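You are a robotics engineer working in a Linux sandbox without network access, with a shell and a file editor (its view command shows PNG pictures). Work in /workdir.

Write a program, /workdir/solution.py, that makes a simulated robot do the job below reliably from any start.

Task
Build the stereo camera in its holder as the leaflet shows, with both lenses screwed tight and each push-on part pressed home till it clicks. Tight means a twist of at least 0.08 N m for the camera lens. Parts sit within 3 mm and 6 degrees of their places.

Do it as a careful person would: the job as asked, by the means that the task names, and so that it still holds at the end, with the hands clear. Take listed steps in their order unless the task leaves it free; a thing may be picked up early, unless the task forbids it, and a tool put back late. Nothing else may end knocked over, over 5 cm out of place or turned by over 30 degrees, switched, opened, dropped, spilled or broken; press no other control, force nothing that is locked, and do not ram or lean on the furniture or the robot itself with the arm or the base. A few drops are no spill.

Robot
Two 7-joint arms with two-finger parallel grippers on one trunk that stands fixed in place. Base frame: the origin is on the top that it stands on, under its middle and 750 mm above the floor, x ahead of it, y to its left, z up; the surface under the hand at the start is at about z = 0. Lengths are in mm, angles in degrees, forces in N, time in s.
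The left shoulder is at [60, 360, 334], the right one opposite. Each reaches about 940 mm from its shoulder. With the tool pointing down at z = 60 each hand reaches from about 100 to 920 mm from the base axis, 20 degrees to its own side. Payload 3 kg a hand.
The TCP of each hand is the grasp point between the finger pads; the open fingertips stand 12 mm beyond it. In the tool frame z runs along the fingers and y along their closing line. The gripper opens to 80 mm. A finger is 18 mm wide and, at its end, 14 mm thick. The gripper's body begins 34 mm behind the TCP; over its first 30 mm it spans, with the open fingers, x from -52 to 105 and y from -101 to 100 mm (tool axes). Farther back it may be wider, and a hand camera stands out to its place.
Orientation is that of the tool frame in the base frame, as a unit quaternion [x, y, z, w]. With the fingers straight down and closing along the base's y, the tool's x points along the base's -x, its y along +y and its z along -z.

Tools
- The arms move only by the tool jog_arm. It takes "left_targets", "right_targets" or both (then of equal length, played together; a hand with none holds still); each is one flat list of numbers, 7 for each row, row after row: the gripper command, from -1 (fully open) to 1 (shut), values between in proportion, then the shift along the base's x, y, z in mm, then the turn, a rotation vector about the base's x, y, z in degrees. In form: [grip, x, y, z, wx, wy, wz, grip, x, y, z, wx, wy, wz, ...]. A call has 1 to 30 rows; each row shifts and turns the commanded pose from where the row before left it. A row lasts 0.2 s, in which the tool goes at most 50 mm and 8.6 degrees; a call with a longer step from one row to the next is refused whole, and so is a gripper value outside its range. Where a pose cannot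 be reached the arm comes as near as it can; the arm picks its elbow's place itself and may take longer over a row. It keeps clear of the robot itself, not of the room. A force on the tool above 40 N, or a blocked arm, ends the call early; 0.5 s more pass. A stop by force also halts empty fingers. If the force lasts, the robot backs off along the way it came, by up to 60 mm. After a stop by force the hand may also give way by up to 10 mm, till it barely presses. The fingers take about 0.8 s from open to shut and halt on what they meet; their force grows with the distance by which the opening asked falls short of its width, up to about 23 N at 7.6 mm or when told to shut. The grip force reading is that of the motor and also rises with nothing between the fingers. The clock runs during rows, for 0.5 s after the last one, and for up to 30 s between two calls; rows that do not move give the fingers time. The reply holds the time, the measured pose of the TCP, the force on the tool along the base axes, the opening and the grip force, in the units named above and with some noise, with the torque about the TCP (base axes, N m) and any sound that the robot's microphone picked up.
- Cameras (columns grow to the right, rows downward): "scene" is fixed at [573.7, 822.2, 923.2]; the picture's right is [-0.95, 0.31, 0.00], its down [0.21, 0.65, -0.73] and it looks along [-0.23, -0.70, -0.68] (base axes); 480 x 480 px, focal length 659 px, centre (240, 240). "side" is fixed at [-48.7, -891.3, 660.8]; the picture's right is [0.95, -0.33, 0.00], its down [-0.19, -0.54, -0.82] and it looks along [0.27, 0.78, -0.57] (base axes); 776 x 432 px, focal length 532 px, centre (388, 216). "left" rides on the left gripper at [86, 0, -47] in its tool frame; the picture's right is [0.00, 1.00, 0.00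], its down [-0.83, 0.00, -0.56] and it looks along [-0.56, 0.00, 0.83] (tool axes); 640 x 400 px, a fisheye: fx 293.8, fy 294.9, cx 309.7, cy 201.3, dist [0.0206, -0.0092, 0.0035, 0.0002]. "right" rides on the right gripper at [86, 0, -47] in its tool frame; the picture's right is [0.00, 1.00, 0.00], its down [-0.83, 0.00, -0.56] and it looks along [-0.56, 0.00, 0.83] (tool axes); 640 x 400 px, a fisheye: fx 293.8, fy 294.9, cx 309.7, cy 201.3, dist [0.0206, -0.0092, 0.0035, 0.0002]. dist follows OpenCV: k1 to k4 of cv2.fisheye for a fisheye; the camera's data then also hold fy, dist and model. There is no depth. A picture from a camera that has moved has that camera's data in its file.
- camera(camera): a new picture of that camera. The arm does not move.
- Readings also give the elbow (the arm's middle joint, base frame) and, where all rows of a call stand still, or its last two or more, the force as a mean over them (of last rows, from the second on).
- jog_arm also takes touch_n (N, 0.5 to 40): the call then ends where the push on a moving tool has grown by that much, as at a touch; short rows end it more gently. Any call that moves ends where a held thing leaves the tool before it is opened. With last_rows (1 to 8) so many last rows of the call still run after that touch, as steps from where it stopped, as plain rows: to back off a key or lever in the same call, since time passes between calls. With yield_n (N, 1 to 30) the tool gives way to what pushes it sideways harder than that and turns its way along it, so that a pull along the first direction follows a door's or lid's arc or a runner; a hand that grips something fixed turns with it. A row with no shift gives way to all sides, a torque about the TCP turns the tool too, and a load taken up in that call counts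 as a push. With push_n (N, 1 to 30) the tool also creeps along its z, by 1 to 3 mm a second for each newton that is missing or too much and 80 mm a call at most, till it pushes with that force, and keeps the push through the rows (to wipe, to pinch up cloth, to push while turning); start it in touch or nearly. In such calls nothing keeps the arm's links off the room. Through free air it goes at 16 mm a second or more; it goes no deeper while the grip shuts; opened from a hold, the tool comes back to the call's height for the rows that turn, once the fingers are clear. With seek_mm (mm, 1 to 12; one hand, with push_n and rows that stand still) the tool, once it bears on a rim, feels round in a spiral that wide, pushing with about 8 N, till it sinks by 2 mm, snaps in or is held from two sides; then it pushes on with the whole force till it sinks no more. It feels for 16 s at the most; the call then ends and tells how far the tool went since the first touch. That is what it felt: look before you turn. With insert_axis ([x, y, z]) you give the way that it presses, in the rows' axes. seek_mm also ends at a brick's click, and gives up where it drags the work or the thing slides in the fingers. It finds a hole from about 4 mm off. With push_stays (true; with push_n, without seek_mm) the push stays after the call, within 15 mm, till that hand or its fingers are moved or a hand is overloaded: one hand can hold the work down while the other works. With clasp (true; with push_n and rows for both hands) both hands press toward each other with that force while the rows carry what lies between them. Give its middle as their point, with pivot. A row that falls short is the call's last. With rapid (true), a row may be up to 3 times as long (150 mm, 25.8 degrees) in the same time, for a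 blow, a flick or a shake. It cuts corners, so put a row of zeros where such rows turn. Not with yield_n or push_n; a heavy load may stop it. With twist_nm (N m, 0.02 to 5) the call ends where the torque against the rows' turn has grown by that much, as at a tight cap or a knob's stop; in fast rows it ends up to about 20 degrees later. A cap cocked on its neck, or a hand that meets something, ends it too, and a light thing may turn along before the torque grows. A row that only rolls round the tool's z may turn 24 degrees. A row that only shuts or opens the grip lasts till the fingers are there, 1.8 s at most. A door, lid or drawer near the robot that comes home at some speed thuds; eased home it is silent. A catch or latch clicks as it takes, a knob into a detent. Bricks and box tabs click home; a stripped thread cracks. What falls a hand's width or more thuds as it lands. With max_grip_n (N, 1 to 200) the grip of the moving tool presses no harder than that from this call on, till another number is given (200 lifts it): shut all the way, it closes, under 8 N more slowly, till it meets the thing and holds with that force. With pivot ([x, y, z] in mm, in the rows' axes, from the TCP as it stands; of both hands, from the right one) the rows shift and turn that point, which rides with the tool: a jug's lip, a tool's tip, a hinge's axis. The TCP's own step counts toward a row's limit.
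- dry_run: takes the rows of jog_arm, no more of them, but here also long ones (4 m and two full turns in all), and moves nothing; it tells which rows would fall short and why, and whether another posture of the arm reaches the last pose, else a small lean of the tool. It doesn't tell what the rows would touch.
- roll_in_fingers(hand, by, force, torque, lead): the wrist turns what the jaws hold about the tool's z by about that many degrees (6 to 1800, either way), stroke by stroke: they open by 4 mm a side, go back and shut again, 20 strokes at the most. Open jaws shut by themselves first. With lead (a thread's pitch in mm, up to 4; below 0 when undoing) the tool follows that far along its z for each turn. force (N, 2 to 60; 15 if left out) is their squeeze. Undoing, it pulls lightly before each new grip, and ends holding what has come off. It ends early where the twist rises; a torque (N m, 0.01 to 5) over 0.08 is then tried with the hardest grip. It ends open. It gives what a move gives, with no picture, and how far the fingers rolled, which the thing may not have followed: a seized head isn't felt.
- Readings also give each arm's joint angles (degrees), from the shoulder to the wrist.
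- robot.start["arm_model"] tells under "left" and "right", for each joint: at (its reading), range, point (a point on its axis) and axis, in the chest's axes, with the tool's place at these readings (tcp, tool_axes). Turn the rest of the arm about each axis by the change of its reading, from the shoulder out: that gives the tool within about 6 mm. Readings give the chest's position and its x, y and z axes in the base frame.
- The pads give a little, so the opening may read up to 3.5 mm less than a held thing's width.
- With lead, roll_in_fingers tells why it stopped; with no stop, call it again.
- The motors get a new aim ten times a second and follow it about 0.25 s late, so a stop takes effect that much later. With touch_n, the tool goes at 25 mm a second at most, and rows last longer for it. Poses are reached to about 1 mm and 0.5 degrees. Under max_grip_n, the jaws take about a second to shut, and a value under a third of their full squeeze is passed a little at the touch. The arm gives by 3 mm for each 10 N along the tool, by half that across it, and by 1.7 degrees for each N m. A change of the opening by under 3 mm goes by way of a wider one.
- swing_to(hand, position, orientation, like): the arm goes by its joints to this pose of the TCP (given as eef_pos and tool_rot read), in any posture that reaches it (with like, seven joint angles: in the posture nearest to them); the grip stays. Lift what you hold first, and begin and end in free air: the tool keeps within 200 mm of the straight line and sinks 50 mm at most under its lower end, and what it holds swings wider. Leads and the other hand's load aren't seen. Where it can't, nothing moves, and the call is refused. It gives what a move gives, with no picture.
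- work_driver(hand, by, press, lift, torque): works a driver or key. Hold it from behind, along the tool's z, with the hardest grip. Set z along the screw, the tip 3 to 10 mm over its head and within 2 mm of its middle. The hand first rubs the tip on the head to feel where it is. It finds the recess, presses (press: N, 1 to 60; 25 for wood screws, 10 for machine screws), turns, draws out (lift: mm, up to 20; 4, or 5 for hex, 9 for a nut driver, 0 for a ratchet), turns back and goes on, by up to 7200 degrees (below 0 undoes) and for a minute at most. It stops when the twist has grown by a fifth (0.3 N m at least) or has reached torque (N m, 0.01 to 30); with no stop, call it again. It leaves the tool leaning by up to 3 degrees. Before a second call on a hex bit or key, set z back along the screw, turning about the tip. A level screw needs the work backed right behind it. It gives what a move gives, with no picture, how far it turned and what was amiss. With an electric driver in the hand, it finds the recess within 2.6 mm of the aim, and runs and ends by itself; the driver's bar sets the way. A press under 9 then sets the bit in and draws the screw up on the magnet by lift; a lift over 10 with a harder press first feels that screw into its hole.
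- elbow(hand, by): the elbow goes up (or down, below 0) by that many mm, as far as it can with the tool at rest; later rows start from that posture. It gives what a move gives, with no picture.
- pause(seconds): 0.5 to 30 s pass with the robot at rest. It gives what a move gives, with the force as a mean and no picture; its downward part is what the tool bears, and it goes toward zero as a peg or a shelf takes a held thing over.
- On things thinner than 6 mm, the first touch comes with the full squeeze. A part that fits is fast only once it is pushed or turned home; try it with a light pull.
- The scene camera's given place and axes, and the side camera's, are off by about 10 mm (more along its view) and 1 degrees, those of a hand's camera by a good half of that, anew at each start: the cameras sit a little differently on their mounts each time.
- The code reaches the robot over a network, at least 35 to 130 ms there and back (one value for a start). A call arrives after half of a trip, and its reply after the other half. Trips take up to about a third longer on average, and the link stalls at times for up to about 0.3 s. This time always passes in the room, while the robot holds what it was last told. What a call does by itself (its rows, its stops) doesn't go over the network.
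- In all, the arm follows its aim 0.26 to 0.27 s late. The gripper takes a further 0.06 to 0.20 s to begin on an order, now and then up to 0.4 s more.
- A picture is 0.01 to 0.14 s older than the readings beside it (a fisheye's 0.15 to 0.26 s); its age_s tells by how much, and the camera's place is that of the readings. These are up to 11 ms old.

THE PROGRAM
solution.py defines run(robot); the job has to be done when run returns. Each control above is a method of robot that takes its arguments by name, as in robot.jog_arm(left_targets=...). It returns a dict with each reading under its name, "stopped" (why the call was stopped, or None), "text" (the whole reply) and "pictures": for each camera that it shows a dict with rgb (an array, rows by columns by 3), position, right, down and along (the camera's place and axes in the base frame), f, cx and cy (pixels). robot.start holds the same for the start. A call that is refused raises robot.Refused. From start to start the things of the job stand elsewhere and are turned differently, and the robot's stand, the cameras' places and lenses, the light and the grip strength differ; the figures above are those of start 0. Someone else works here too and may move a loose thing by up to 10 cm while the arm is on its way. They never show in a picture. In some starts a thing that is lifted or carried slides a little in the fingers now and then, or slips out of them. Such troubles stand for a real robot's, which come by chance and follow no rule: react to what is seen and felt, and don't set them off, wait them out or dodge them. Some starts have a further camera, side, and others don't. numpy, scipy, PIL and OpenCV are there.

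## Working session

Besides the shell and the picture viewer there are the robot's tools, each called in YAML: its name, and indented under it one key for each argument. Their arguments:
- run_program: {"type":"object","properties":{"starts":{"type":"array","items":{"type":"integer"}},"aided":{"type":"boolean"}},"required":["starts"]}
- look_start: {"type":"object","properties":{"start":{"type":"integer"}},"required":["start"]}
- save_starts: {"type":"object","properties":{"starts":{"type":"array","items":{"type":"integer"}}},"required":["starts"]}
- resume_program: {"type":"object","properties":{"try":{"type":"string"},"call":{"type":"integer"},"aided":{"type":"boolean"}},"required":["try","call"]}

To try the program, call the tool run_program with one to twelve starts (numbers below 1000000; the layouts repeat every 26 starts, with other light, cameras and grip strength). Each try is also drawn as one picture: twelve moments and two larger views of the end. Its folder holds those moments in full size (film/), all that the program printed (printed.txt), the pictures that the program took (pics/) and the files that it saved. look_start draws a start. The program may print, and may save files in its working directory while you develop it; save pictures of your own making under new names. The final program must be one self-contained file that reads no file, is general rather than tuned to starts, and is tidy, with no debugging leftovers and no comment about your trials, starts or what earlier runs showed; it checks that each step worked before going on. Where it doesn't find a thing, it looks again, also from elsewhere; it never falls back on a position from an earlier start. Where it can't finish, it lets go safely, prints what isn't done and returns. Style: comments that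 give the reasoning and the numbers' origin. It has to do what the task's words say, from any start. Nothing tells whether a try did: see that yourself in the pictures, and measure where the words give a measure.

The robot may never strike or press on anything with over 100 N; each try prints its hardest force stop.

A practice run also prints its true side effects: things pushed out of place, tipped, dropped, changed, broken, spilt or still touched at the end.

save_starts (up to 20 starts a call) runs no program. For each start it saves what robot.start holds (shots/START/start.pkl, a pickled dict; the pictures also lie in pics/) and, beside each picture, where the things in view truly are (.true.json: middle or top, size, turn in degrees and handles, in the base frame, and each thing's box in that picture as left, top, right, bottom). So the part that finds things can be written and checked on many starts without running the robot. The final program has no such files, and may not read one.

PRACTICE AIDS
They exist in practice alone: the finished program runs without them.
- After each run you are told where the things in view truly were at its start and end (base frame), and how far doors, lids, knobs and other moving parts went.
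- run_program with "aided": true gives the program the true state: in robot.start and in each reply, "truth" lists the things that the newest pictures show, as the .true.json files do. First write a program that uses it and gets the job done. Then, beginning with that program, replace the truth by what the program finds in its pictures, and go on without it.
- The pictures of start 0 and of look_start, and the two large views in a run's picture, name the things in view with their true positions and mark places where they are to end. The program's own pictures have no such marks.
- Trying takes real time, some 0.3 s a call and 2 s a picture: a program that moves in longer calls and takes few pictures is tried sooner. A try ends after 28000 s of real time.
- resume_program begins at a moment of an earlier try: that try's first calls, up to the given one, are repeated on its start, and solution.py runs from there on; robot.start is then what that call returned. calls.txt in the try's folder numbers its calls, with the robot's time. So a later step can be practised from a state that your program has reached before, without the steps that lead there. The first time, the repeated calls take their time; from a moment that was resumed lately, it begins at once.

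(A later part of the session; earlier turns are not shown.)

```bash
cd /workdir && grep "#" runs/026_start94/spy.txt | cut -c6-170; tail -5 runs/026_start94/spy.txt | cut -c1-200; grep -c dry runs/026_start94/spy.txt
```

```text
SURVEY [ 249.69 -109.75] -89.98 [array([4.34, 2.13, 3.77]), array([-1.81, -0.41, -0.02])] cpu 49
PLAN processor module [135.88  93.71] r y123 t-15 s0 h16 o16 c1.1 > r y127 t-15 s0 h16 o10 c1.4 [ 249.69 -109.75]
locate processor module [135.74  93.37] moved [-0.14 -0.33] yaw -66.6 share 0.92
locate processor module [135.72  92.64] moved [-0.02 -0.73] yaw -66.9 share 0.68
held [-0.2  -0.16 -0.69] [-0.12 -0.01  0.07]
load [0. 0. 0.] [ 0.55 -0.14 -0.44 -0.94] share 0.78 along -0.71
load [ 2.  0. -1.] [-1.4  -0.14  0.49 -0.92] share 0.77 along 1.41
refit holder [ 0.1  -0.45  0.56 -0.13] share 0.81 [0.09 0.07 0.06 0.03]
sunk gap -0.00 off [-0.45 -0.45] stalls 0
clicks 1
SEATED processor module gap -0.00 [ 0.48  0.25  0.72  0.03  0.15 -0.18] share 0.91 [0.07 0.22 0.15 0.25 0.36 0.34]
PLAN pattern projector [130.52 217.  ] r y36 t-15 s0 h24 o16 c0.5 > r y112 t-15 s0 h24 o10 c1.0 [ 249.69 -109.75]
locate pattern projector [131.12 217.5 ] moved [0.6 0.5] yaw 0.0 share 0.86
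locate pattern projector [131.65 217.63] moved [0.53 0.13] yaw 0.0 share 0.62
held [-0.22  0.11 -0.46] [ 0.   -0.02 -0.17]
load [0. 0. 0.] [ 0.27 -0.01 -0.21  0.27] share 0.73 along -0.34
load [ 1.  0. -1.] [ 0.78 -0.04 -0.39 -2.37] share 0.70 along -0.85
refit holder [ 0.75  0.28  0.65 -0.04] share 0.82 [0.11 0.07 0.07 0.03]
sunk gap 0.70 off [0.53 0.23] stalls 0
clicks 1
SEATED pattern projector gap 0.70 [-0.1   0.49  1.17 -0.31 -0.02 -0.  ] share 0.86 [0.12 0.28 0.26 0.55 0.29 2.  ]
PLAN heat sink [196.69 212.63] r y-76 t15 s0 h16 o16 c0.9 > r y7 t15 s0 h16 o10 c0.6 [ 249.69 -109.75]
locate heat sink [197.79 212.42] moved [ 1.1  -0.21] yaw 0.0 share 0.92
locate heat sink [197.68 212.32] moved [-0.11 -0.1 ] yaw 0.0 share 0.94
held [-0.64 -0.28 -0.61] [ 0.11 -0.06  0.01]
load [0. 0. 0.] [ 0.6  -0.06 -0.29  0.4 ] share 0.85 along -0.66
load [-2.  0.  1.] [ 2.09 -0.06 -0.97 -0.03] share 0.88 along -2.27
refit holder [-0.34  0.27  0.27 -0.06] share 0.75 [0.12 0.05 0.13 0.03]
sunk gap -1.10 off [0.24 0.4 ] stalls 0
clicks 0
SEATED heat sink gap -1.10 [-0.16 -0.45  0.83  1.22  1.24  0.  ] share 0.87 [0.24 0.19 0.5  0.83 0.79 2.  ]
PLAN image sensor [296.54 157.5 ] l y28 t15 s0 h16 o16 c0.4 > l y70 t15 s0 h16 o10 c1.0 [ 249.71 -184.75]
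locate image sensor [296.82 157.53] moved [0.28 0.03] yaw -101.7 share 1.00
locate image sensor [296.81 158.12] moved [-0.01  0.59] yaw -101.8 share 0.93
held [ 0.29  0.08 -0.25] [ 0.02 -0.15  0.3 ]
load [0. 0. 0.] [-0.31  0.32 -0.23  0.23] share 0.99 along 0.11
load [-1.  0.  0.] [ 0.65  0.32 -0.21  0.21] share 0.99 along -0.67
refit holder [-0.61 -0.02  0.17  0.11] share 0.87 [0.09 0.05 0.1  0.03]
sunk gap -0.10 off [0.39 0.25] stalls 0
clicks 0
SEATED image sensor gap -0.10 [-0.44  0.49  1.    1.98 -0.37 -0.14] share 0.99 [0.15 0.21 0.32 0.53 0.9  0.34]
PLAN image sensor [220.79 108.43] r y-79 t0 s0 h14 o16 c1.1 > r y-59 t0 s0 h14 o10 c0.7 [249.67 -34.75]
locate image sensor [221.23 108.2 ] moved [ 0.44 -0.24] yaw -98.5 share 1.00
locate image sensor [221.61 108.29] moved [0.38 0.09] yaw -98.7 share 0.79
held [-1.04 -0.16  0.7 ] [-0.   -0.   -0.12]
load [0. 0. 0.] [ 0.37 -0.11 -0.14  0.18] share 0.89 along -0.38
load [0. 0. 0.] [ 0.37 -0.11 -0.14  0.18] share 0.89 along -0.38
refit holder [-0.12  0.2  -0.03 -0.07] share 0.81 [0.09 0.08 0.12 0.03]
sunk gap 0.10 off [0.88 0.53] stalls 0
clicks 0
SEATED image sensor gap 0.10 [-0.5  -0.01  0.48 -0.07 -0.61  0.37] share 0.97 [0.12 0.27 0.27 0.38 0.69 0.35]
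PLAN lens mount [377.67 195.09] l y50 t0 s0 h14 o16 c1.1 > l y70 t0 s0 h14 o10 c0.8 [ 249.71 -184.75]
locate lens mount [377.67 193.09] moved [ 0. -2.] yaw -73.1 share 0.00
PLAN lens mount [365.74 129.2 ] l y34 t0 s0 h14 o8 c2.0 > l y70 t0 s0 h14 o10 c0.8 [ 249.71 -184.75]
locate lens mount [366.24 129.3 ] moved [0.5 0.1] yaw -92.9 share 0.93
locate lens mount [366.09 129.08] moved [-0.15 -0.22] yaw -92.8 share 0.92
held [ 0.31  0.16 -0.4 ] [-0.11  0.   -0.14]
load [0. 0. 0.] [-0.36  0.33  0.2  -0.26] share 0.77 along 0.40
load [-1.  0.  1.] [ 0.6   0.33 -0.76 -0.3 ] share 0.77 along -0.94
refit holder [-0.43  0.35  0.29  0.09] share 0.89 [0.09 0.06 0.1  0.03]
sunk gap 0.50 off [-1.    0.52] stalls 0
clicks 0
SEATED lens mount gap 0.50 [-0.45 -0.41 -0.37  0.89 -0.07 -0.21] share 0.88 [0.12 0.24 0.23 0.36 0.51 0.36]
PLAN lens mount [410.24 277.24] r y-26 t-30 s0 h17 o16 c3.2 > r y-59 t-30 s0 h17 o10 c1.7 [249.67 -34.75]
locate lens mount [411.45 276.74] moved [ 1.21 -0.5 ] yaw -55.1 share 0.84
locate lens mount [412.4  277.47] moved [0.95 0.73] yaw -55.6 share 0.40
held [ 0.5  -0.49  0.3 ] [-0.14  0.11 -0.06]
load [0. 0. 0.] [-0.15 -0.1  -0.    0.54] share 0.80 along 0.12
load [0. 0. 0.] [-0.15 -0.1  -0.    0.54] share 0.80 along 0.12
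refit holder [-0.13  0.16  0.55 -0.02] share 0.74 [0.1  0.14 0.1  0.05]
sunk gap -0.00 off [0.03 0.12] stalls 0
clicks 0
SEATED lens mount gap -0.00 [-0.02 -0.03  0.19  0.56  0.1   0.28] share 0.86 [0.08 0.23 0.12 0.29 0.33 0.29]
PLAN work lamp [ 145.76 -237.12] l y-8 t-15 s0 h23 o16 c3.5 > l y7 t-15 s0 h23 o16 c1.5 > l y7 t0 s0 h14 o16 c0.0 > l y-20 t0 s0 h14 o10 c0.1 [358. 132.]
locate work lamp [ 145.55 -237.55] moved [-0.21 -0.43] yaw 0.0 share 0.96
locate work lamp [ 145.52 -237.79] moved [-0.02 -0.24] yaw 0.0 share 0.95
held [-0.64  0.22 -0.47] [ 0.28 -0.13  0.29]
PLAN camera lens [ 400.12 -301.11] l y2 t0 s0 h32 o16 c0.1 > l y-4 t0 s0 h32 o10 c0.0 [ 249.71 -184.75]
locate camera lens [ 400.34 -300.85] moved [0.22 0.26] yaw 0.0 share 0.87
locate camera lens [ 399.64 -299.95] moved [-0.7   0.89] yaw 0.0 share 0.84
held [ 0.42  0.17 -0.5 ] [-0.  -0.  -0.1]
load [0. 0. 0.] [-0.12  0.31 -0.16 -0.54] share 0.85 along -0.03
load [0. 0. 0.] [-0.12  0.31 -0.16 -0.54] share 0.85 along -0.03
refit holder [ 0.41  0.18 -0.03  0.1 ] share 0.88 [0.27 0.05 0.12 0.05]
sunk gap 0.10 off [-0.83  0.16] stalls 0
clicks 0
SEATED camera lens gap 0.10 [ 0.26 -0.3  -0.66  0.39  0.17  0.  ] share 0.77 [0.23 0.18 0.3  0.36 0.4  2.  ]
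SCREW l y-4 t0 s0 h32 o16 c0.0 21
PLAN camera lens [ 410.17 -360.26] r y-29 t0 s0 h32 o16 c0.2 > r y0 t0 s0 h32 o10 c0.0 [249.67 -34.75]
locate camera lens [ 410.28 -360.15] moved [0.11 0.11] yaw 0.0 share 0.93
locate camera lens [ 410.12 -360.56] moved [-0.16 -0.41] yaw 0.0 share 0.88
held [-0.78 -0.31  0.3 ] [ 0.06  0.22 -0.02]
load [0. 0. 0.] [ 0.22 -0.09 -0.09 -0.51] share 0.76 along -0.22
load [0. 0. 0.] [ 0.22 -0.09 -0.09 -0.51] share 0.76 along -0.22
refit holder [-0.31 -0.03  0.23 -0.07] share 0.78 [0.23 0.06 0.14 0.05]
sunk gap -0.10 off [0.2  0.31] stalls 0
clicks 0
SEATED camera lens gap -0.10 [-0.38  0.23  0.26  0.4   0.37 -0.  ] share 0.84 [0.27 0.18 0.34 0.45 0.66 2.  ]
SCREW r y0 t0 s0 h32 o16 c0.0 21
PLAN camera cover [368.67 -68.52] l y-44 t15 s0 h36 o16 c1.3 > l y-21 t15 s0 h36 o10 c0.4 [ 249.69 -109.75]
locate camera cover [369.11 -68.53] moved [ 0.43 -0.01] yaw -99.0 share 0.94
locate camera cover [369.67 -68.9 ] moved [ 0.56 -0.37] yaw -98.9 share 0.82
held [-0.01  0.08 -0.31] [ 0.01 -0.25  0.27]
load [0. 0. 0.] [ 0.49  0.54  0.19 -0.21] share 0.81 along -0.26
load [0. 0. 1.] [ 0.47  0.55 -0.75 -0.16] share 0.80 along -0.86
refit holder [0. 0. 0. 0.] share 0.00 [0.7 0.7 0.3 0.2]
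sunk gap 0.10 off [ 0.01 -0.4 ] stalls 0
clicks 1
SEATED camera cover gap 0.10 [-0.15 -0.11  0.43 -0.52  0.11 -0.02] share 0.85 [0.12 0.21 0.13 0.38 0.11 0.04]
PLAN work lamp [358.21 131.56] l y7 t0 s0 h14 o16 c0.0 > l y-5 t0 s0 h14 o10 c0.3 [ 249.7  -141.75]
locate work lamp [357.72 132.21] moved [-0.48  0.66] yaw 59.9 share 0.99
locate work lamp [358.22 132.53] moved [0.5  0.32] yaw 59.9 share 0.84
held [ 0.02  0.49 -0.6 ] [ 0.06  0.22 -0.14]
load [0. 0. 0.] [ 0.25  0.33 -0.51 -0.43] share 0.86 along -0.52
load [ 1.  0. -1.] [ 0.16  0.32 -0.26 -1.6 ] share 0.90 along -0.30
refit camera cover [-0.14  0.13  0.32 -0.04] share 0.94 [0.11 0.04 0.11 0.07]
sunk gap -0.10 off [-0.13  0.28] stalls 2
clicks 1
SEATED work lamp gap -0.10 [ 0.14  0.02  0.05  0.04 -0.16  0.  ] share 0.93 [0.35 0.18 0.4  0.66 0.84 2.  ]
PLAN work lamp [ 182.74 -391.12] r y0 t48 s8 h24 o16 c13.1 > r y18 t48 s8 h24 o10 c5.7 [249.68 -77.75]
locate work lamp [ 183.05 -391.32] moved [ 0.3 -0.2] yaw -0.0 share 0.87
locate work lamp [ 182.59 -390.67] moved [-0.45  0.65] yaw -0.0 share 0.96
held [ 0.03 -0.18  0.16] [ 0.03  0.04 -0.08]
load [0. 0. 0.] [ 1.19 -0.11 -0.11 -0.6 ] share 1.00 along -1.04
load [1. 0. 0.] [ 0.26 -0.11 -0.16 -0.68] share 1.00 along -0.31
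refit camera cover [-0.3   0.29  0.09 -0.22] share 0.92 [0.1  0.06 0.14 0.05]
sunk gap -0.09 off [0.37 0.29] stalls 2
clicks 1
SEATED work lamp gap -0.09 [-0.18  0.04  1.11 -0.17  1.43 -0.  ] share 1.00 [0.22 0.29 1.38 0.98 0.83 2.  ]
PLAN lens hood [ 322.22 -301.91] l y23 t0 s0 h22 o16 c0.2 > l y-4 t0 s0 h22 o10 c0.3 [ 249.71 -184.75]
locate lens hood [ 322.82 -301.44] moved [0.61 0.47] yaw 0.0 share 0.98
locate lens hood [ 323.34 -301.14] moved [0.52 0.31] yaw -0.0 share 0.88
held [0.01 0.36 0.5 ] [0.51 0.04 0.08]
load [0. 0. 0.] [-0.09  0.21  0.12 -0.07] share 0.97 along 0.14
load [0. 0. 0.] [-0.09  0.21  0.12 -0.07] share 0.97 along 0.14
refit camera cover [-0.44  0.19  0.1  -0.08] share 0.92 [0.11 0.07 0.14 0.06]
sunk gap 0.20 off [ 0.2  -0.46] stalls 0
clicks 1
SEATED lens hood gap 0.20 [ 0.52  0.36  0.12 -0.2   0.06  0.  ] share 0.99 [0.18 0.1  0.16 0.23 0.22 2.  ]
PLAN lens hood [ 272.62 -374.07] l y-46 t-15 s0 h22 o16 c0.6 > l y4 t-15 s0 h22 o10 c0.6 [249.67 -34.75]
locate lens hood [ 273.06 -374.22] moved [ 0.44 -0.15] yaw 0.0 share 0.97
locate lens hood [ 273.12 -374.61] moved [ 0.06 -0.39] yaw 0.0 share 0.92
held [-0.17  0.3  -0.37] [ 0.11 -0.22  0.14]
load [0. 0. 0.] [ 0.27  0.23 -0.03 -0.11] share 0.85 along -0.23
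load [ 1.  0. -1.] [-0.64  0.21  0.83 -0.35] share 0.88 along 1.02
refit camera cover [ 0.16  0.87  0.03 -0.02] share 0.94 [0.07 0.06 0.12 0.03]
sunk gap 0.10 off [-0.18  0.18] stalls 0
clicks 1
SEATED lens hood gap 0.10 [-0.27 -0.12 -0.17 -0.15  0.06 -0.  ] share 0.95 [0.22 0.15 0.14 0.24 0.23 2.  ]
PLAN tracking marker [ 419.62 -414.3 ] l y5 t-30 s0 h29 o16 c3.6 > l y-46 t-30 s0 h29 o10 c1.6 [ 232.72 -230.76]
locate tracking marker [ 419.88 -414.44] moved [ 0.26 -0.13] yaw -0.0 share 0.89
locate tracking marker [ 419.88 -413.94] moved [-0.   0.5] yaw -0.0 share 0.65
held [ 0.32  0.39 -0.07] [ 0.09  0.32 -0.06]
load [0. 0. 0.] [-2.22  0.19  0.72  0.88] share 0.58 along 2.04
load [-7.  0.  3.] [ 0.27  0.02 -0.47  0.83] share 0.49 along -0.53
refit camera cover [-0.32  0.6   0.17  0.01] share 0.92 [0.32 0.16 0.13 0.09]
sunk gap -0.20 off [-0.6  -1.55] stalls 0
clicks 0
SEATED tracking marker gap -0.20 [-0.01 -0.1   0.55  1.26 -0.1  -0.  ] share 0.95 [0.39 0.38 0.33 1.11 1.52 2.  ]
PLAN tracking marker [ 431.25 -485.6 ] r y-41 t-30 s0 h29 o16 c1.6 > r y118 t-30 s0 h29 o6 c6.2 [ 266.72 -230.75]
locate tracking marker [ 431.02 -485.97] moved [-0.23 -0.37] yaw 0.0 share 0.94
locate tracking marker [ 430.65 -485.29] moved [-0.37  0.67] yaw 0.0 share 0.65
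held [ 0.06 -0.4   0.08] [ 0.08  0.07 -0.06]
load [0. 0. 0.] [-0.38 -0.08  0.   -1.67] share 0.84 along 0.26
load [-1.  0.  0.] [ 0.59 -0.08  0.05 -1.51] share 0.84 along -0.38
refit camera cover [0.06 0.11 0.55 0.15] share 0.92 [0.44 0.21 0.1  0.08]
sunk gap -1.80 off [-3.4   1.74] stalls 2
clicks 0
SEATED tracking marker gap -1.80 [-0.18 -0.02  0.48  0.08 -0.66  0.  ] share 0.88 [0.26 0.33 0.11 0.95 0.7  2.  ]
FAILED Traceback (most recent call last):
REAL 2007 cpu 192
  File "solution.py", line 1258, in next_move
    raise Trouble(f"no hand can bring the {kind.name} to its seat")
<run_path>.Trouble: no hand can bring the tracking marker to its seat

   # REAL 2007 cpu 192
1172
```

View /workdir/runs/026_start94/film.png

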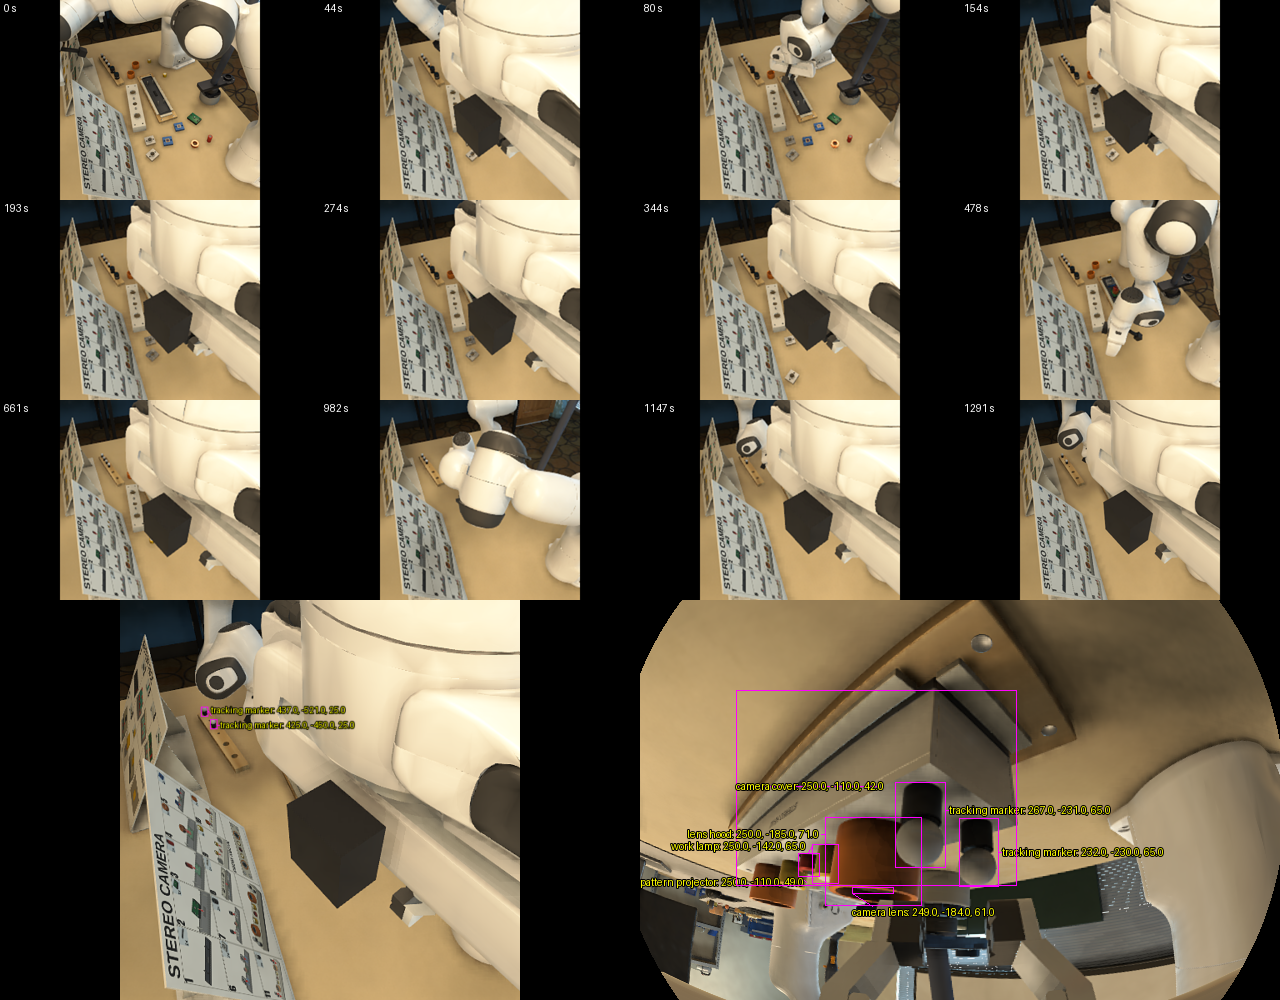

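```bash
cd /workdir; ls; wc -l src/* dev/*; cat src/80_job.py
```

```text
dev
pics
runs
shots
solution.py
src
start0
v
     71 src/10_geometry.py
    122 src/20_shapes.py
    105 src/25_parts.py
    181 src/30_vision.py
    162 src/35_finding.py
    130 src/40_hand.py
     93 src/50_bench.py
     44 src/60_routes.py
    143 src/70_survey.py
    189 src/75_plan.py
    192 src/80_job.py
     48 dev/base.py
     30 dev/cam0.py
     15 dev/crop.py
     13 dev/data.py
     30 dev/dims.py
    115 dev/exp.py
      2 dev/last.sh
     20 dev/lib.py
      2 dev/mk.sh
     14 dev/mont.py
      0 dev/mount0.pkl
     15 dev/ov.py
    106 dev/par0.pkl
    166 dev/par1.pkl
     14 dev/relview.py
     23 dev/run_job.py
     24 dev/run_survey.py
     24 dev/scene.py
     28 dev/spy.py
      0 dev/src_old
      9 dev/sv.py
     20 dev/t1.py
     15 dev/t10.py
     27 dev/t11.py
      7 dev/t12.py
     17 dev/t2.py
     29 dev/t3.py
     29 dev/t4.py
      6 dev/t5.py
     28 dev/t6.py
     14 dev/t7.py
     11 dev/t8.py
     15 dev/t9.py
      8 dev/truth.py
     25 dev/vplan.py
     11 dev/why.py
   2392 total
# ---------------------------------------------------------------------------------------------
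# Handling the parts
# ---------------------------------------------------------------------------------------------

SEEN = 0.4                  # the share of its edges that a part shows at least, if it is where it is sought
PRESS = 14.0                # N; catches take at 6 N or less, and parts begin to slide in the fingers at 23 N
TWIST = 0.14                # N m; well over the 0.08 asked for, well under what a fine thread bears


class Lost(Trouble):
    """A part isn't where it was thought to be."""


class Builder:
    def __init__(self, robot):
        self.bench = Bench(robot)
        self.planner = Planner(self.bench)

    def screens(self, thing, place):
        """The other things that may hide a part of what is at this place."""
        others = [t for t in self.bench.things + [self.bench.holder] if t is not thing and t.held is None]
        return [(t.kind.shape, t.place) for t in others if apart(t.place, place) < 120 + t.kind.size[0] / 2]

    def locate(self, hand, thing, reach):
        place, share = settle([hand.look()], thing.kind, thing.place, reach, self.screens(thing, thing.place))
        say('locate', thing.kind.name, place[:2, 3], 'moved', place[:2, 3] - thing.place[:2, 3], 'yaw %.1f share %.2f' % (yaw_of(place), share))  #DBG
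        return place, share

    def pick_up(self, thing, stance):
        hand, kind = stance.hand, thing.kind
        hand.aim_opening(stance.opening)
        self.bench.travel(hand, shifted(stance.tool, z=HOVER))
        place, share = self.locate(hand, thing, 6)
        if share < SEEN or apart(place, thing.place) > 6:
            raise Lost(f"the {kind.name} is no longer where it was")
        thing.place, goal = place, place @ stance.grasp.tool
        if hand.feel_toward(shifted(goal, z=25), 6, 5) or hand.feel_toward(shifted(goal, z=0.5), 6, 5):
            raise Lost(f"the fingers met something on their way down to the {kind.name}")
        hand.home_in(goal, 1.0)
        hand.set_opening(0)
        # The pads give by up to 3.5 mm, and a part taken askew may turn square.
        if not -4.5 - 16 * stance.grasp.askew < hand.opening - stance.grasp.width < 2.0:
            hand.set_opening(stance.opening)
            raise Lost(f"the fingers didn't close on the {kind.name}")
        place, share = self.locate(hand, thing, 2)
        held = inverse(hand.tool) @ (place if share > SEEN else thing.place)
        say('held', (held @ stance.grasp.tool)[:3, 3], turn_between(np.eye(4), held @ stance.grasp.tool))  #DBG
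        # Across the fingers it is they that set the part, more exactly than a picture tells.
        thing.held = shifted(inverse(stance.grasp.tool), held[0, 3] - inverse(stance.grasp.tool)[0, 3], 0,
                             held[2, 3] - inverse(stance.grasp.tool)[2, 3]) if not stance.grasp.askew else held

    def check_load(self, hand, thing, shot, width):
        """Sees how the part sits in the fingers now: it may have slid."""
        if hand.opening < width - 5:
            thing.held = None
            raise Lost(f"the {thing.kind.name} slipped out of the fingers")
        sighting, to_camera = Sighting(shot, thing.kind.shape), inverse(shot.mount)
        sight = thing.held[:3, 3] - shot.mount[:3, 3]
        sight /= np.linalg.norm(sight)
        slides = np.array([pose(x, 0, z) @ thing.held for x in range(-8, 9) for z in range(-6, 13)])
        start = slides[sighting.search(to_camera @ thing.held, inverse(thing.held) @ slides, 1.0).argmax()]
        for guess in (thing.held, start):  #DBG
            found, share, _ = fit([sighting], lambda u: [to_camera @ pose(u[0], u[1], u[2], ry=u[3]) @ guess], [2, 0.3, 2, 3])
            say('load', (guess - thing.held)[:3, 3], found, 'share %.2f' % share, 'along %.2f' % (found[:3] @ sight))  #DBG

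    def refit(self, shot, thing, reference):
        """How the camera's body, as far as it is built, is shifted from where it was thought to be."""
        screens = self.screens(reference, reference.place) + [(thing.kind.shape, shot.tool @ thing.held)]
        sighting = Sighting(shot, reference.kind.shape, screens)
        found, share, errors = fit([sighting], lambda u: [inverse(shot.camera) @ reference.place @ pose(u[0], u[1], u[2], rz=u[3])],
                                   [0.7, 0.7, 0.3, 0.2], (3.0, 2.0, 1.5))
        say('refit', reference.kind.name, found, 'share %.2f' % share, errors)  #DBG
        return reference.place @ pose(found[0], found[1], rz=found[3]) @ inverse(reference.place) if share > SEEN else np.eye(4)

    def sink(self, hand, goal, step):
        """Lowers the held part to its seat; `goal` is the tool's pose with the part home."""
        def gap():
            return hand.tool[2, 3] - goal[2, 3]

        hand.home_in(shifted(goal, z=step.entry + 12), 1.0, 0.3 if step.kind is COVER else 0.7)
        # Each stage of the descent makes good the sideways error that the one before has left.
        for height in (step.entry + 7, step.entry + 3):
            hand.feel_toward(shifted(goal, z=height), 5)
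        stalls = 0
        while gap() > 2 and stalls < 4:
            before = gap()
            guided = math.hypot(*hand.force[:2]) > 2.5 or stalls
            aim = shifted(hand.tool, z=-before) if guided else goal
            if hand.feel_toward(shifted(aim, z=max(before - 14, -2)), 5, 3.0) and before - gap() < 1:
                stalls += 1
                if stalls == 2 and gap() > 2:
                    hand.seek(4)
        if step.kind is not LENS:
            hand.feel_toward(shifted(hand.tool, z=-8), PRESS, 1.5)
        say('sunk gap %.2f' % gap(), 'off', (hand.tool - goal)[:2, 3], 'stalls', stalls)  #DBG
        return gap()

    def let_go(self, hand, thing, opening):
        hand.set_opening(opening)
        thing.held = None
        hand.follow([shifted(hand.tool, z=HOVER)], 25)

    def fit_in(self, thing, pick, put):
        hand, step = put.hand, STEP_OF[thing.kind]
        slip = inverse(pick.grasp.tool) @ inverse(thing.held)
        self.bench.travel(hand, shifted(put.tool @ slip, z=step.entry + 15), thing)
        shot = hand.look()
        self.check_load(hand, thing, shot, pick.grasp.width)
        reference = next((t for t in self.bench.things if t.kind is COVER and t.seated), self.bench.holder)
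        seat = self.refit(shot, thing, reference) @ put.place
        clicks = hand.clicks
        gap = self.sink(hand, seat @ put.grasp.tool @ slip, step)
        say('clicks', hand.clicks - clicks)  #DBG
        thing.place, thing.seated = seat, True
        self.let_go(hand, thing, put.opening)
        shot = hand.look()
        found, share, errors = fit([Sighting(shot, thing.kind.shape, self.screens(thing, seat))],
                                   lambda u: [inverse(shot.camera) @ seat @ pose(*u)], [0.4, 0.4, 3, 2, 2, 2])
        say('SEATED', thing.kind.name, 'gap %.2f' % gap, found, 'share %.2f' % share, errors)  #DBG
        if gap > 3:
            raise Trouble(f"the {thing.kind.name} stays {gap:.0f} mm above its seat")

    def put_down(self, thing, pick, put):
        hand = put.hand
        self.bench.travel(hand, shifted(put.tool, z=15), thing)
        if hand.opening < pick.grasp.width - 21:
            thing.held = None
            raise Lost(f"the {thing.kind.name} slipped out of the fingers")
        hand.feel_toward(shifted(put.tool, z=-4), 2, 3.0)
        place = hand.tool @ thing.held
        thing.place = pose(place[0, 3], place[1, 3], rz=yaw_of(place))
        self.let_go(hand, thing, put.opening)

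    def carry_out(self, thing, plan):
        """Carries out the first leg of a plan."""
        say('PLAN', thing.kind.name, thing.place[:2, 3], ' > '.join(map(fmt, plan[1:])), plan[2].place[:2, 3])  #DBG
        self.pick_up(thing, plan[1])
        (self.fit_in if len(plan) == 3 else self.put_down)(thing, plan[1], plan[2])

    def screw_tight(self, lens):
        upright = [grasp for grasp in grasps(LENS) if grasp.cost == 0]
        found = stances(self.bench.hands, self.bench.relief(lens), upright, lens.place, (16,))
        stance = self.planner.best_holds(found, 1)[0]
        hand = stance.hand
        say('SCREW', fmt(stance), len([s for s in found if s.hand is hand]))  #DBG
        hand.aim_opening(stance.opening)
        self.bench.travel(hand, shifted(stance.tool, z=30))
        hand.feel_toward(shifted(stance.tool, z=0.5), 6, 5)
        hand.home_in(stance.tool, 0.6)
        for by in (60, 120, 1800, 60, 120):
            hand.note(hand.robot.roll_in_fingers(hand=hand.name, by=by, force=15, torque=TWIST, lead=1))
        lens.place = shifted(lens.place, z=-3)
        hand.aim_opening(hand.opening)
        hand.follow([shifted(hand.tool, z=HOVER)], 25)

    def make_room_ahead(self):
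        """Moves aside those parts that the growing camera would shut in."""
        for kind in (LAMP, HOOD):
            for thing in self.bench.loose(kind):
                while self.planner.shut_in_later(thing):
                    mover, plan = thing, self.planner.aside(thing)
                    if plan is Planner.NO_PLAN:
                        mover, plan = self.planner.unblock(thing)
                    if plan is Planner.NO_PLAN:
                        break
                    self.carry_out(mover, plan)

    def do_step(self, step):
        bench = self.bench
        for _ in range(len(step.seats) * 3 + 4):
            seats = [seat for seat in bench.seats(step)
                     if not any(t.seated and t.kind is step.kind and apart(t.place, seat) < 8 for t in bench.things)]
            if not seats:
                return
            try:
                if step.kind is LENS and len(seats) == 2:
                    self.make_room_ahead()
                thing, plan = self.planner.next_move(step.kind, seats)
                self.carry_out(thing, plan)
                if thing.kind is LENS and thing.seated:
                    self.screw_tight(thing)
            except Lost as trouble:
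                print(f"{trouble}; looking again")
                bench.find_loose_parts(bench.overview(VIEWS))
        raise Trouble(f"the {step.kind.name} didn't get to its seat")

    def build(self):
        self.bench.survey()
        for step in STEPS:
            self.do_step(step)
        for hand in self.bench.hands:
            self.bench.park(hand)wc: dev/src_old: Is a directory
```

```bash
cd /workdir; cat src/75_plan.py src/60_routes.py
```

```text
# ---------------------------------------------------------------------------------------------
# Choosing a hand and a grasp for each part
# ---------------------------------------------------------------------------------------------

TIPS = (0, 15, -15, 30, -30, 40, 48, 55)    # a tipped hand reaches places near a column; beyond these it meets the table
HOVER = 45.0                # a part is looked at from this far above its grasp
PICK_GAPS, RELEASE_GAPS = (16, 8), (10, 6)  # by how much the fingers are wider than the part; the wider if there is room
ROOM_COST = dict(zip(MARGINS, (5.0, 2.0, 0.8, 0.3, 0.0)))
EASY, AWKWARD = 3.0, 12.0   # costs of a leg: below the first nothing better is sought, above the second a detour is
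DETOUR = 5.0                # the cost of putting a part down on its way


@dataclass(frozen=True, eq=False)
class Grasp:
    cost: float
    tool: np.ndarray        # the tool's pose in the part's frame
    width: float            # of the part, between the fingers
    hold: tuple             # grasps with the same hold differ only by a turn of a round part
    askew: bool             # not square to the part's sides: good enough only to take it out of a corner


@functools.cache
def grasps(kind):
    found, half = [], np.divide(kind.size, 2)
    shifts = (0, 20, -20, 40, -40) if kind is COVER else (0, 4, -4) if kind is MARKER else (0, 8, -8)
    for tip, shift, yaw in itertools.product(TIPS, shifts, range(-180, 180, 90 if kind is COVER else 15)):
        skew = 0 if kind.round else abs(wrap(yaw, 90))
        width = kind.size[abs(wrap(yaw, 180)) < 45] / math.cos(math.radians(skew)) + 18 * math.tan(math.radians(skew))
        # A finger's lowest corner is 12 beyond the TCP and 9 to its side; it stays 2.5 above the part's underside.
        corner = 12 * math.cos(math.radians(tip)) + 9 * math.sin(math.radians(abs(tip)))
        usual = max(kind.grip, 2.5 + corner)
        for height in (usual, kind.shallow + corner) if width < 64 and skew < 40 else ():
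            tool = pose(rz=0 if kind.round else yaw) @ tool_down(shift, 0, height, 0, tip)
            if not (abs(carry(shifted(tool, z=-half[2]), HAND_SKIN)) < half + 2).all(1).any():
                cost = (tip / 30) ** 2 + 1.5 * abs(shift) / shifts[1] + 1.2 * (height > usual) + skew / 5
                found.append(Grasp(cost, pose(rz=yaw if kind.round else 0) @ tool, width,
                                   (tip, shift, height, kind.round or yaw), skew > 0))
    return found


@dataclass(eq=False)
class Stance:
    """A way for one hand to stand around a part that rests at `place`."""
    cost: float
    hand: Hand
    place: np.ndarray
    grasp: Grasp
    opening: float
    reachable: bool = None

    @property
    def tool(self):
        return self.place @ self.grasp.tool


def stances(hands, relief, choice, place, gaps, hover=HOVER):
    """Those grasps that have room and are within reach, both at the part and `hover` above it; cheapest first."""
    found = []
    for grasp in choice:
        tool = place @ grasp.tool
        strains = {hand: max(strain(hand, tool), strain(hand, shifted(tool, z=hover))) for hand in hands}
        for gap in gaps if min(strains.values()) < math.inf else ():
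            points = carry(tool, hand_points(grasp.width + gap))
            room = relief.room(points) if grasp.width + gap < 80 else 0
            if room:
                cost = grasp.cost + crowding(points) + ROOM_COST[room] + (gaps[0] - gap) / 8
                found += [Stance(cost + more, hand, place, grasp, grasp.width + gap)
                          for hand, more in strains.items() if cost + more < math.inf]
            if room >= MARGINS[2]:
                break
    return sorted(found, key=lambda stance: stance.cost)


def legs(picks, puts):
    """(cost, pick, put) for each way to carry a part without a new grasp, cheapest first."""
    by_hold = {}
    for put in puts:
        by_hold.setdefault((put.hand, put.grasp.hold), []).append(put)
    return sorted(((pick.cost + put.cost, pick, put) for pick in picks
                   for put in by_hold.get((pick.hand, pick.grasp.hold), ())), key=lambda leg: leg[0])


def spare_places(kind, relief, keep_clear, count=12):
    """Places on the bare table, in easy reach of both arms if there are such, where a part can wait."""
    clear = cv2.distanceTransform((relief.grown[0] == 0).astype(np.uint8), cv2.DIST_L2, 5) * CELL - kind.size[1] / 2
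    score = np.where((clear > 12) & (PLAN_X > 90) & (abs(PLAN_Y) < 380), np.minimum(clear, 50), -np.inf)
    for x, y in COLUMNS:
        distance = np.hypot(PLAN_X - x, PLAN_Y - y)
        score -= np.where(distance < 150, np.inf, np.maximum(0, 320 - distance) / 4 + np.maximum(0, distance - 680) / 4)
    for place in keep_clear:
        score[around(place, 170)] = -np.inf
    places = []
    while len(places) < count and score.max() > -np.inf:
        at = np.unravel_index(score.argmax(), score.shape)
        places.append(pose(PLAN_X[at], PLAN_Y[at]))
        score[around(places[-1], 55)] = -np.inf
    return places


class Planner:
    """A plan is (cost, pick, put) or, by way of a spare place, (cost, pick, put, pick, put)."""
    NO_PLAN = (math.inf,)

    def __init__(self, bench):
        self.bench = bench

    def picks(self, thing, choice, *without, finished=False):
        relief = self.bench.relief(thing, *without, finished=finished)
        return stances(self.bench.hands, relief, choice, thing.place, PICK_GAPS)

    def puts(self, kind, choice, seat):
        square = [grasp for grasp in choice if not grasp.askew]
        return stances(self.bench.hands, self.bench.relief(), square, seat, RELEASE_GAPS, STEP_OF[kind].entry + 15)

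    def reachable(self, stance):
        """My own model of the arm is rough near its limits, so the robot has the last word."""
        if stance.reachable is None:
            hand = stance.hand
            self.bench.make_way_for(hand)
            way = route(hand, hand.tool, shifted(stance.tool, z=HOVER), self.bench.relief(), hand_points(stance.opening))
            stance.reachable = hand.could_follow(way + [stance.tool])
        return stance.reachable

    def first_reachable(self, plans):
        return next((plan for plan in plans if all(self.reachable(stance) for stance in plan[1:])), self.NO_PLAN)

    def best_holds(self, found, count=5):
        """The cheapest reachable stances, one for each hold."""
        best = {}
        for stance in found[:150]:
            if len(best) < count and (stance.hand, stance.grasp.hold) not in best and self.reachable(stance):
                best[stance.hand, stance.grasp.hold] = stance
        return list(best.values())

    def detour(self, thing, picks, puts, keep_clear=(), finished=False):
        kind, relief, plans = thing.kind, self.bench.relief(thing, finished=finished), []
        picks, puts = self.best_holds(picks), self.best_holds(puts)
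        holds = {stance.grasp.hold for stance in picks + puts}
        choice = [grasp for grasp in grasps(kind) if grasp.hold in holds]
        for spot in spare_places(kind, relief, keep_clear) if picks and puts else ():
            for turn in (0,) if kind.round else (0, 30, -30, 60, -60):
                place = spot @ pose(rz=yaw_of(puts[0].place) + turn)
                if relief.room(carry(shifted(place, z=2), kind.shape.points)) >= MARGINS[3]:
                    there = stances(self.bench.hands, relief, choice, place, PICK_GAPS[:1])
                    plans += [(a[0] + b[0] + DETOUR, *a[1:], *b[1:]) for a in legs(picks, there)[:8] for b in legs(there, puts)[:8]]
        return self.first_reachable(sorted(plans, key=lambda plan: plan[0]))

    def aside(self, thing, keep_clear=()):
        """A plan that takes a part to a spare place, from where it can be fitted when its turn comes."""
        kind = thing.kind
        puts = self.puts(kind, grasps(kind), self.bench.seats(STEP_OF[kind])[0])
        return self.detour(thing, self.picks(thing, grasps(kind)), puts, keep_clear, finished=True)

    def unblock(self, thing):
        """A loose neighbour that leaves no room for the hand at this part, and the plan that takes it away."""
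        near = sorted((t for t in self.bench.loose() if t is not thing and not t.kind.stands_at
                       and apart(t.place, thing.place) < 150 + t.kind.size[0] / 2), key=lambda t: apart(t.place, thing.place))
        for group in [group for count in (1, 2, 3) for group in itertools.combinations(near[:4], count)]:
            if self.best_holds(self.picks(thing, grasps(thing.kind), *group), 1):
                for blocker in group:
                    plan = self.aside(blocker, [thing.place])
                    if plan is not self.NO_PLAN:
                        return blocker, plan
        return thing, self.NO_PLAN

    def shut_in_later(self, thing):
        """Whether the camera, once it has grown, will leave no room to take this part."""
        return not self.best_holds(self.picks(thing, grasps(thing.kind), *self.bench.loose(), finished=True), 1)

    def next_move(self, kind, seats):
        """The part that is to move next, so that one of these seats gets filled, and its plan."""
        for choice in ([grasp for grasp in grasps(kind) if grasp.cost <= 1], grasps(kind)):
            # The hardest seat first, while its neighbours are still empty.
            puts = max((self.puts(kind, choice, seat) for seat in seats), key=lambda found: found[0].cost if found else math.inf)
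            picks = {thing: self.picks(thing, choice) for thing in self.bench.loose(kind)}
            plan = self.first_reachable(legs([pick for found in picks.values() for pick in found], puts))
            if plan[0] < EASY:
                break
        # A marker can't stand on its stem, and a lens stands none too well on its thread.
        if plan[0] > (math.inf if kind is MARKER else 1000 if kind is LENS else AWKWARD):
            plan = min([plan] + [self.detour(thing, found, puts) for thing, found in picks.items()], key=lambda p: p[0])
        if plan is not self.NO_PLAN:
            return next(thing for thing in picks if thing.place is plan[1].place), plan
        for thing, found in picks.items():
            if not self.best_holds(found, 1):
                blocker, plan = self.unblock(thing)
                if plan is not self.NO_PLAN:
                    return blocker, plan
        raise Trouble(f"no hand can bring the {kind.name} to its seat")
# ---------------------------------------------------------------------------------------------
# Where an arm can put its hand, and how it gets there
# ---------------------------------------------------------------------------------------------

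def strain(hand, tool):
    """How awkward a pose is for the arm: 0 if easy, infinite if out of reach.

    The wrist lies 207 mm behind the TCP and 88 mm off the tool's axis. The elbow's range lets it be
    212 to 719 mm from the shoulder. The last joint turns from -209 to 119 degrees.
    """
    sight = hand.shoulder - (tool[:3, 3] - 207 * tool[:3, 2])
    axial = sight @ tool[:3, 2]
    span = math.hypot(math.sqrt(max(0.0, sight @ sight - axial ** 2)) - 88, axial)
    twist = hand.side * hand.polar(tool)[3]
    if not (205 < span < 710 and -200 < twist < 112):
        return math.inf
    return max(0, 245 - span) / 10 + max(0, span - 660) / 15 + max(0, twist - 75, -165 - twist) / 15 + abs(twist) / 150


def crowding(points):
    """The like for a hand, given by the points of its skin, that comes near a column."""
    x, y = points[:, 0] - COLUMNS[0, 0], abs(points[:, 1]) - COLUMNS[0, 1]
    gap = math.sqrt((x * x + y * y).min()) - COLUMN_RADIUS
    return math.inf if gap < -6 else max(0, 15 - gap) / 5 + max(0, -gap)


def route(hand, start, goal, relief, points):
    """Poses from start to goal, round the arm's own column and over everything.
    `points` is the skin of the hand and of its load, in the tool frame."""
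    corners = [hand.polar(start), hand.polar(goal)]
    # Near its column an arm can take few poses, so it turns and tips the hand farther out.
    if abs(corners[1] - corners[0])[[1, 3, 4]].max() > 12 or abs(corners[1][2] - corners[0][2]) > 100:
        corners[1:1] = [np.r_[max(corner[0], 300), corner[1:]] for corner in corners]
    stations = [corners[0]]
    for first, last in zip(corners, corners[1:]):
        change = abs(last - first) * (1, max(first[0], last[0]) / 57.3, 1, 4, 4)
        stations += list(np.linspace(first, last, 1 + math.ceil(change.max() / 50))[1:])
    stations = np.array(stations + [corners[-1]] * (len(stations) == 1))
    between = [hand.from_polar(*s) for s in np.linspace(stations[:-1], stations[1:], 4, endpoint=False, axis=1).reshape(-1, 5)]
    needed = np.array([tool[2, 3] + relief.rise(carry(tool, points)) + 18 for tool in between]).reshape(-1, 4).max(1)
    stations[:, 2] = np.max([stations[:, 2], np.r_[needed, 0], np.r_[0, needed]], axis=0)
    # One rise and one descent, with no dips between them.
    stations[:, 2] = np.minimum(np.maximum.accumulate(stations[:, 2]), np.maximum.accumulate(stations[::-1, 2])[::-1])
    return [hand.from_polar(*s) for s in stations] + [goal]
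```

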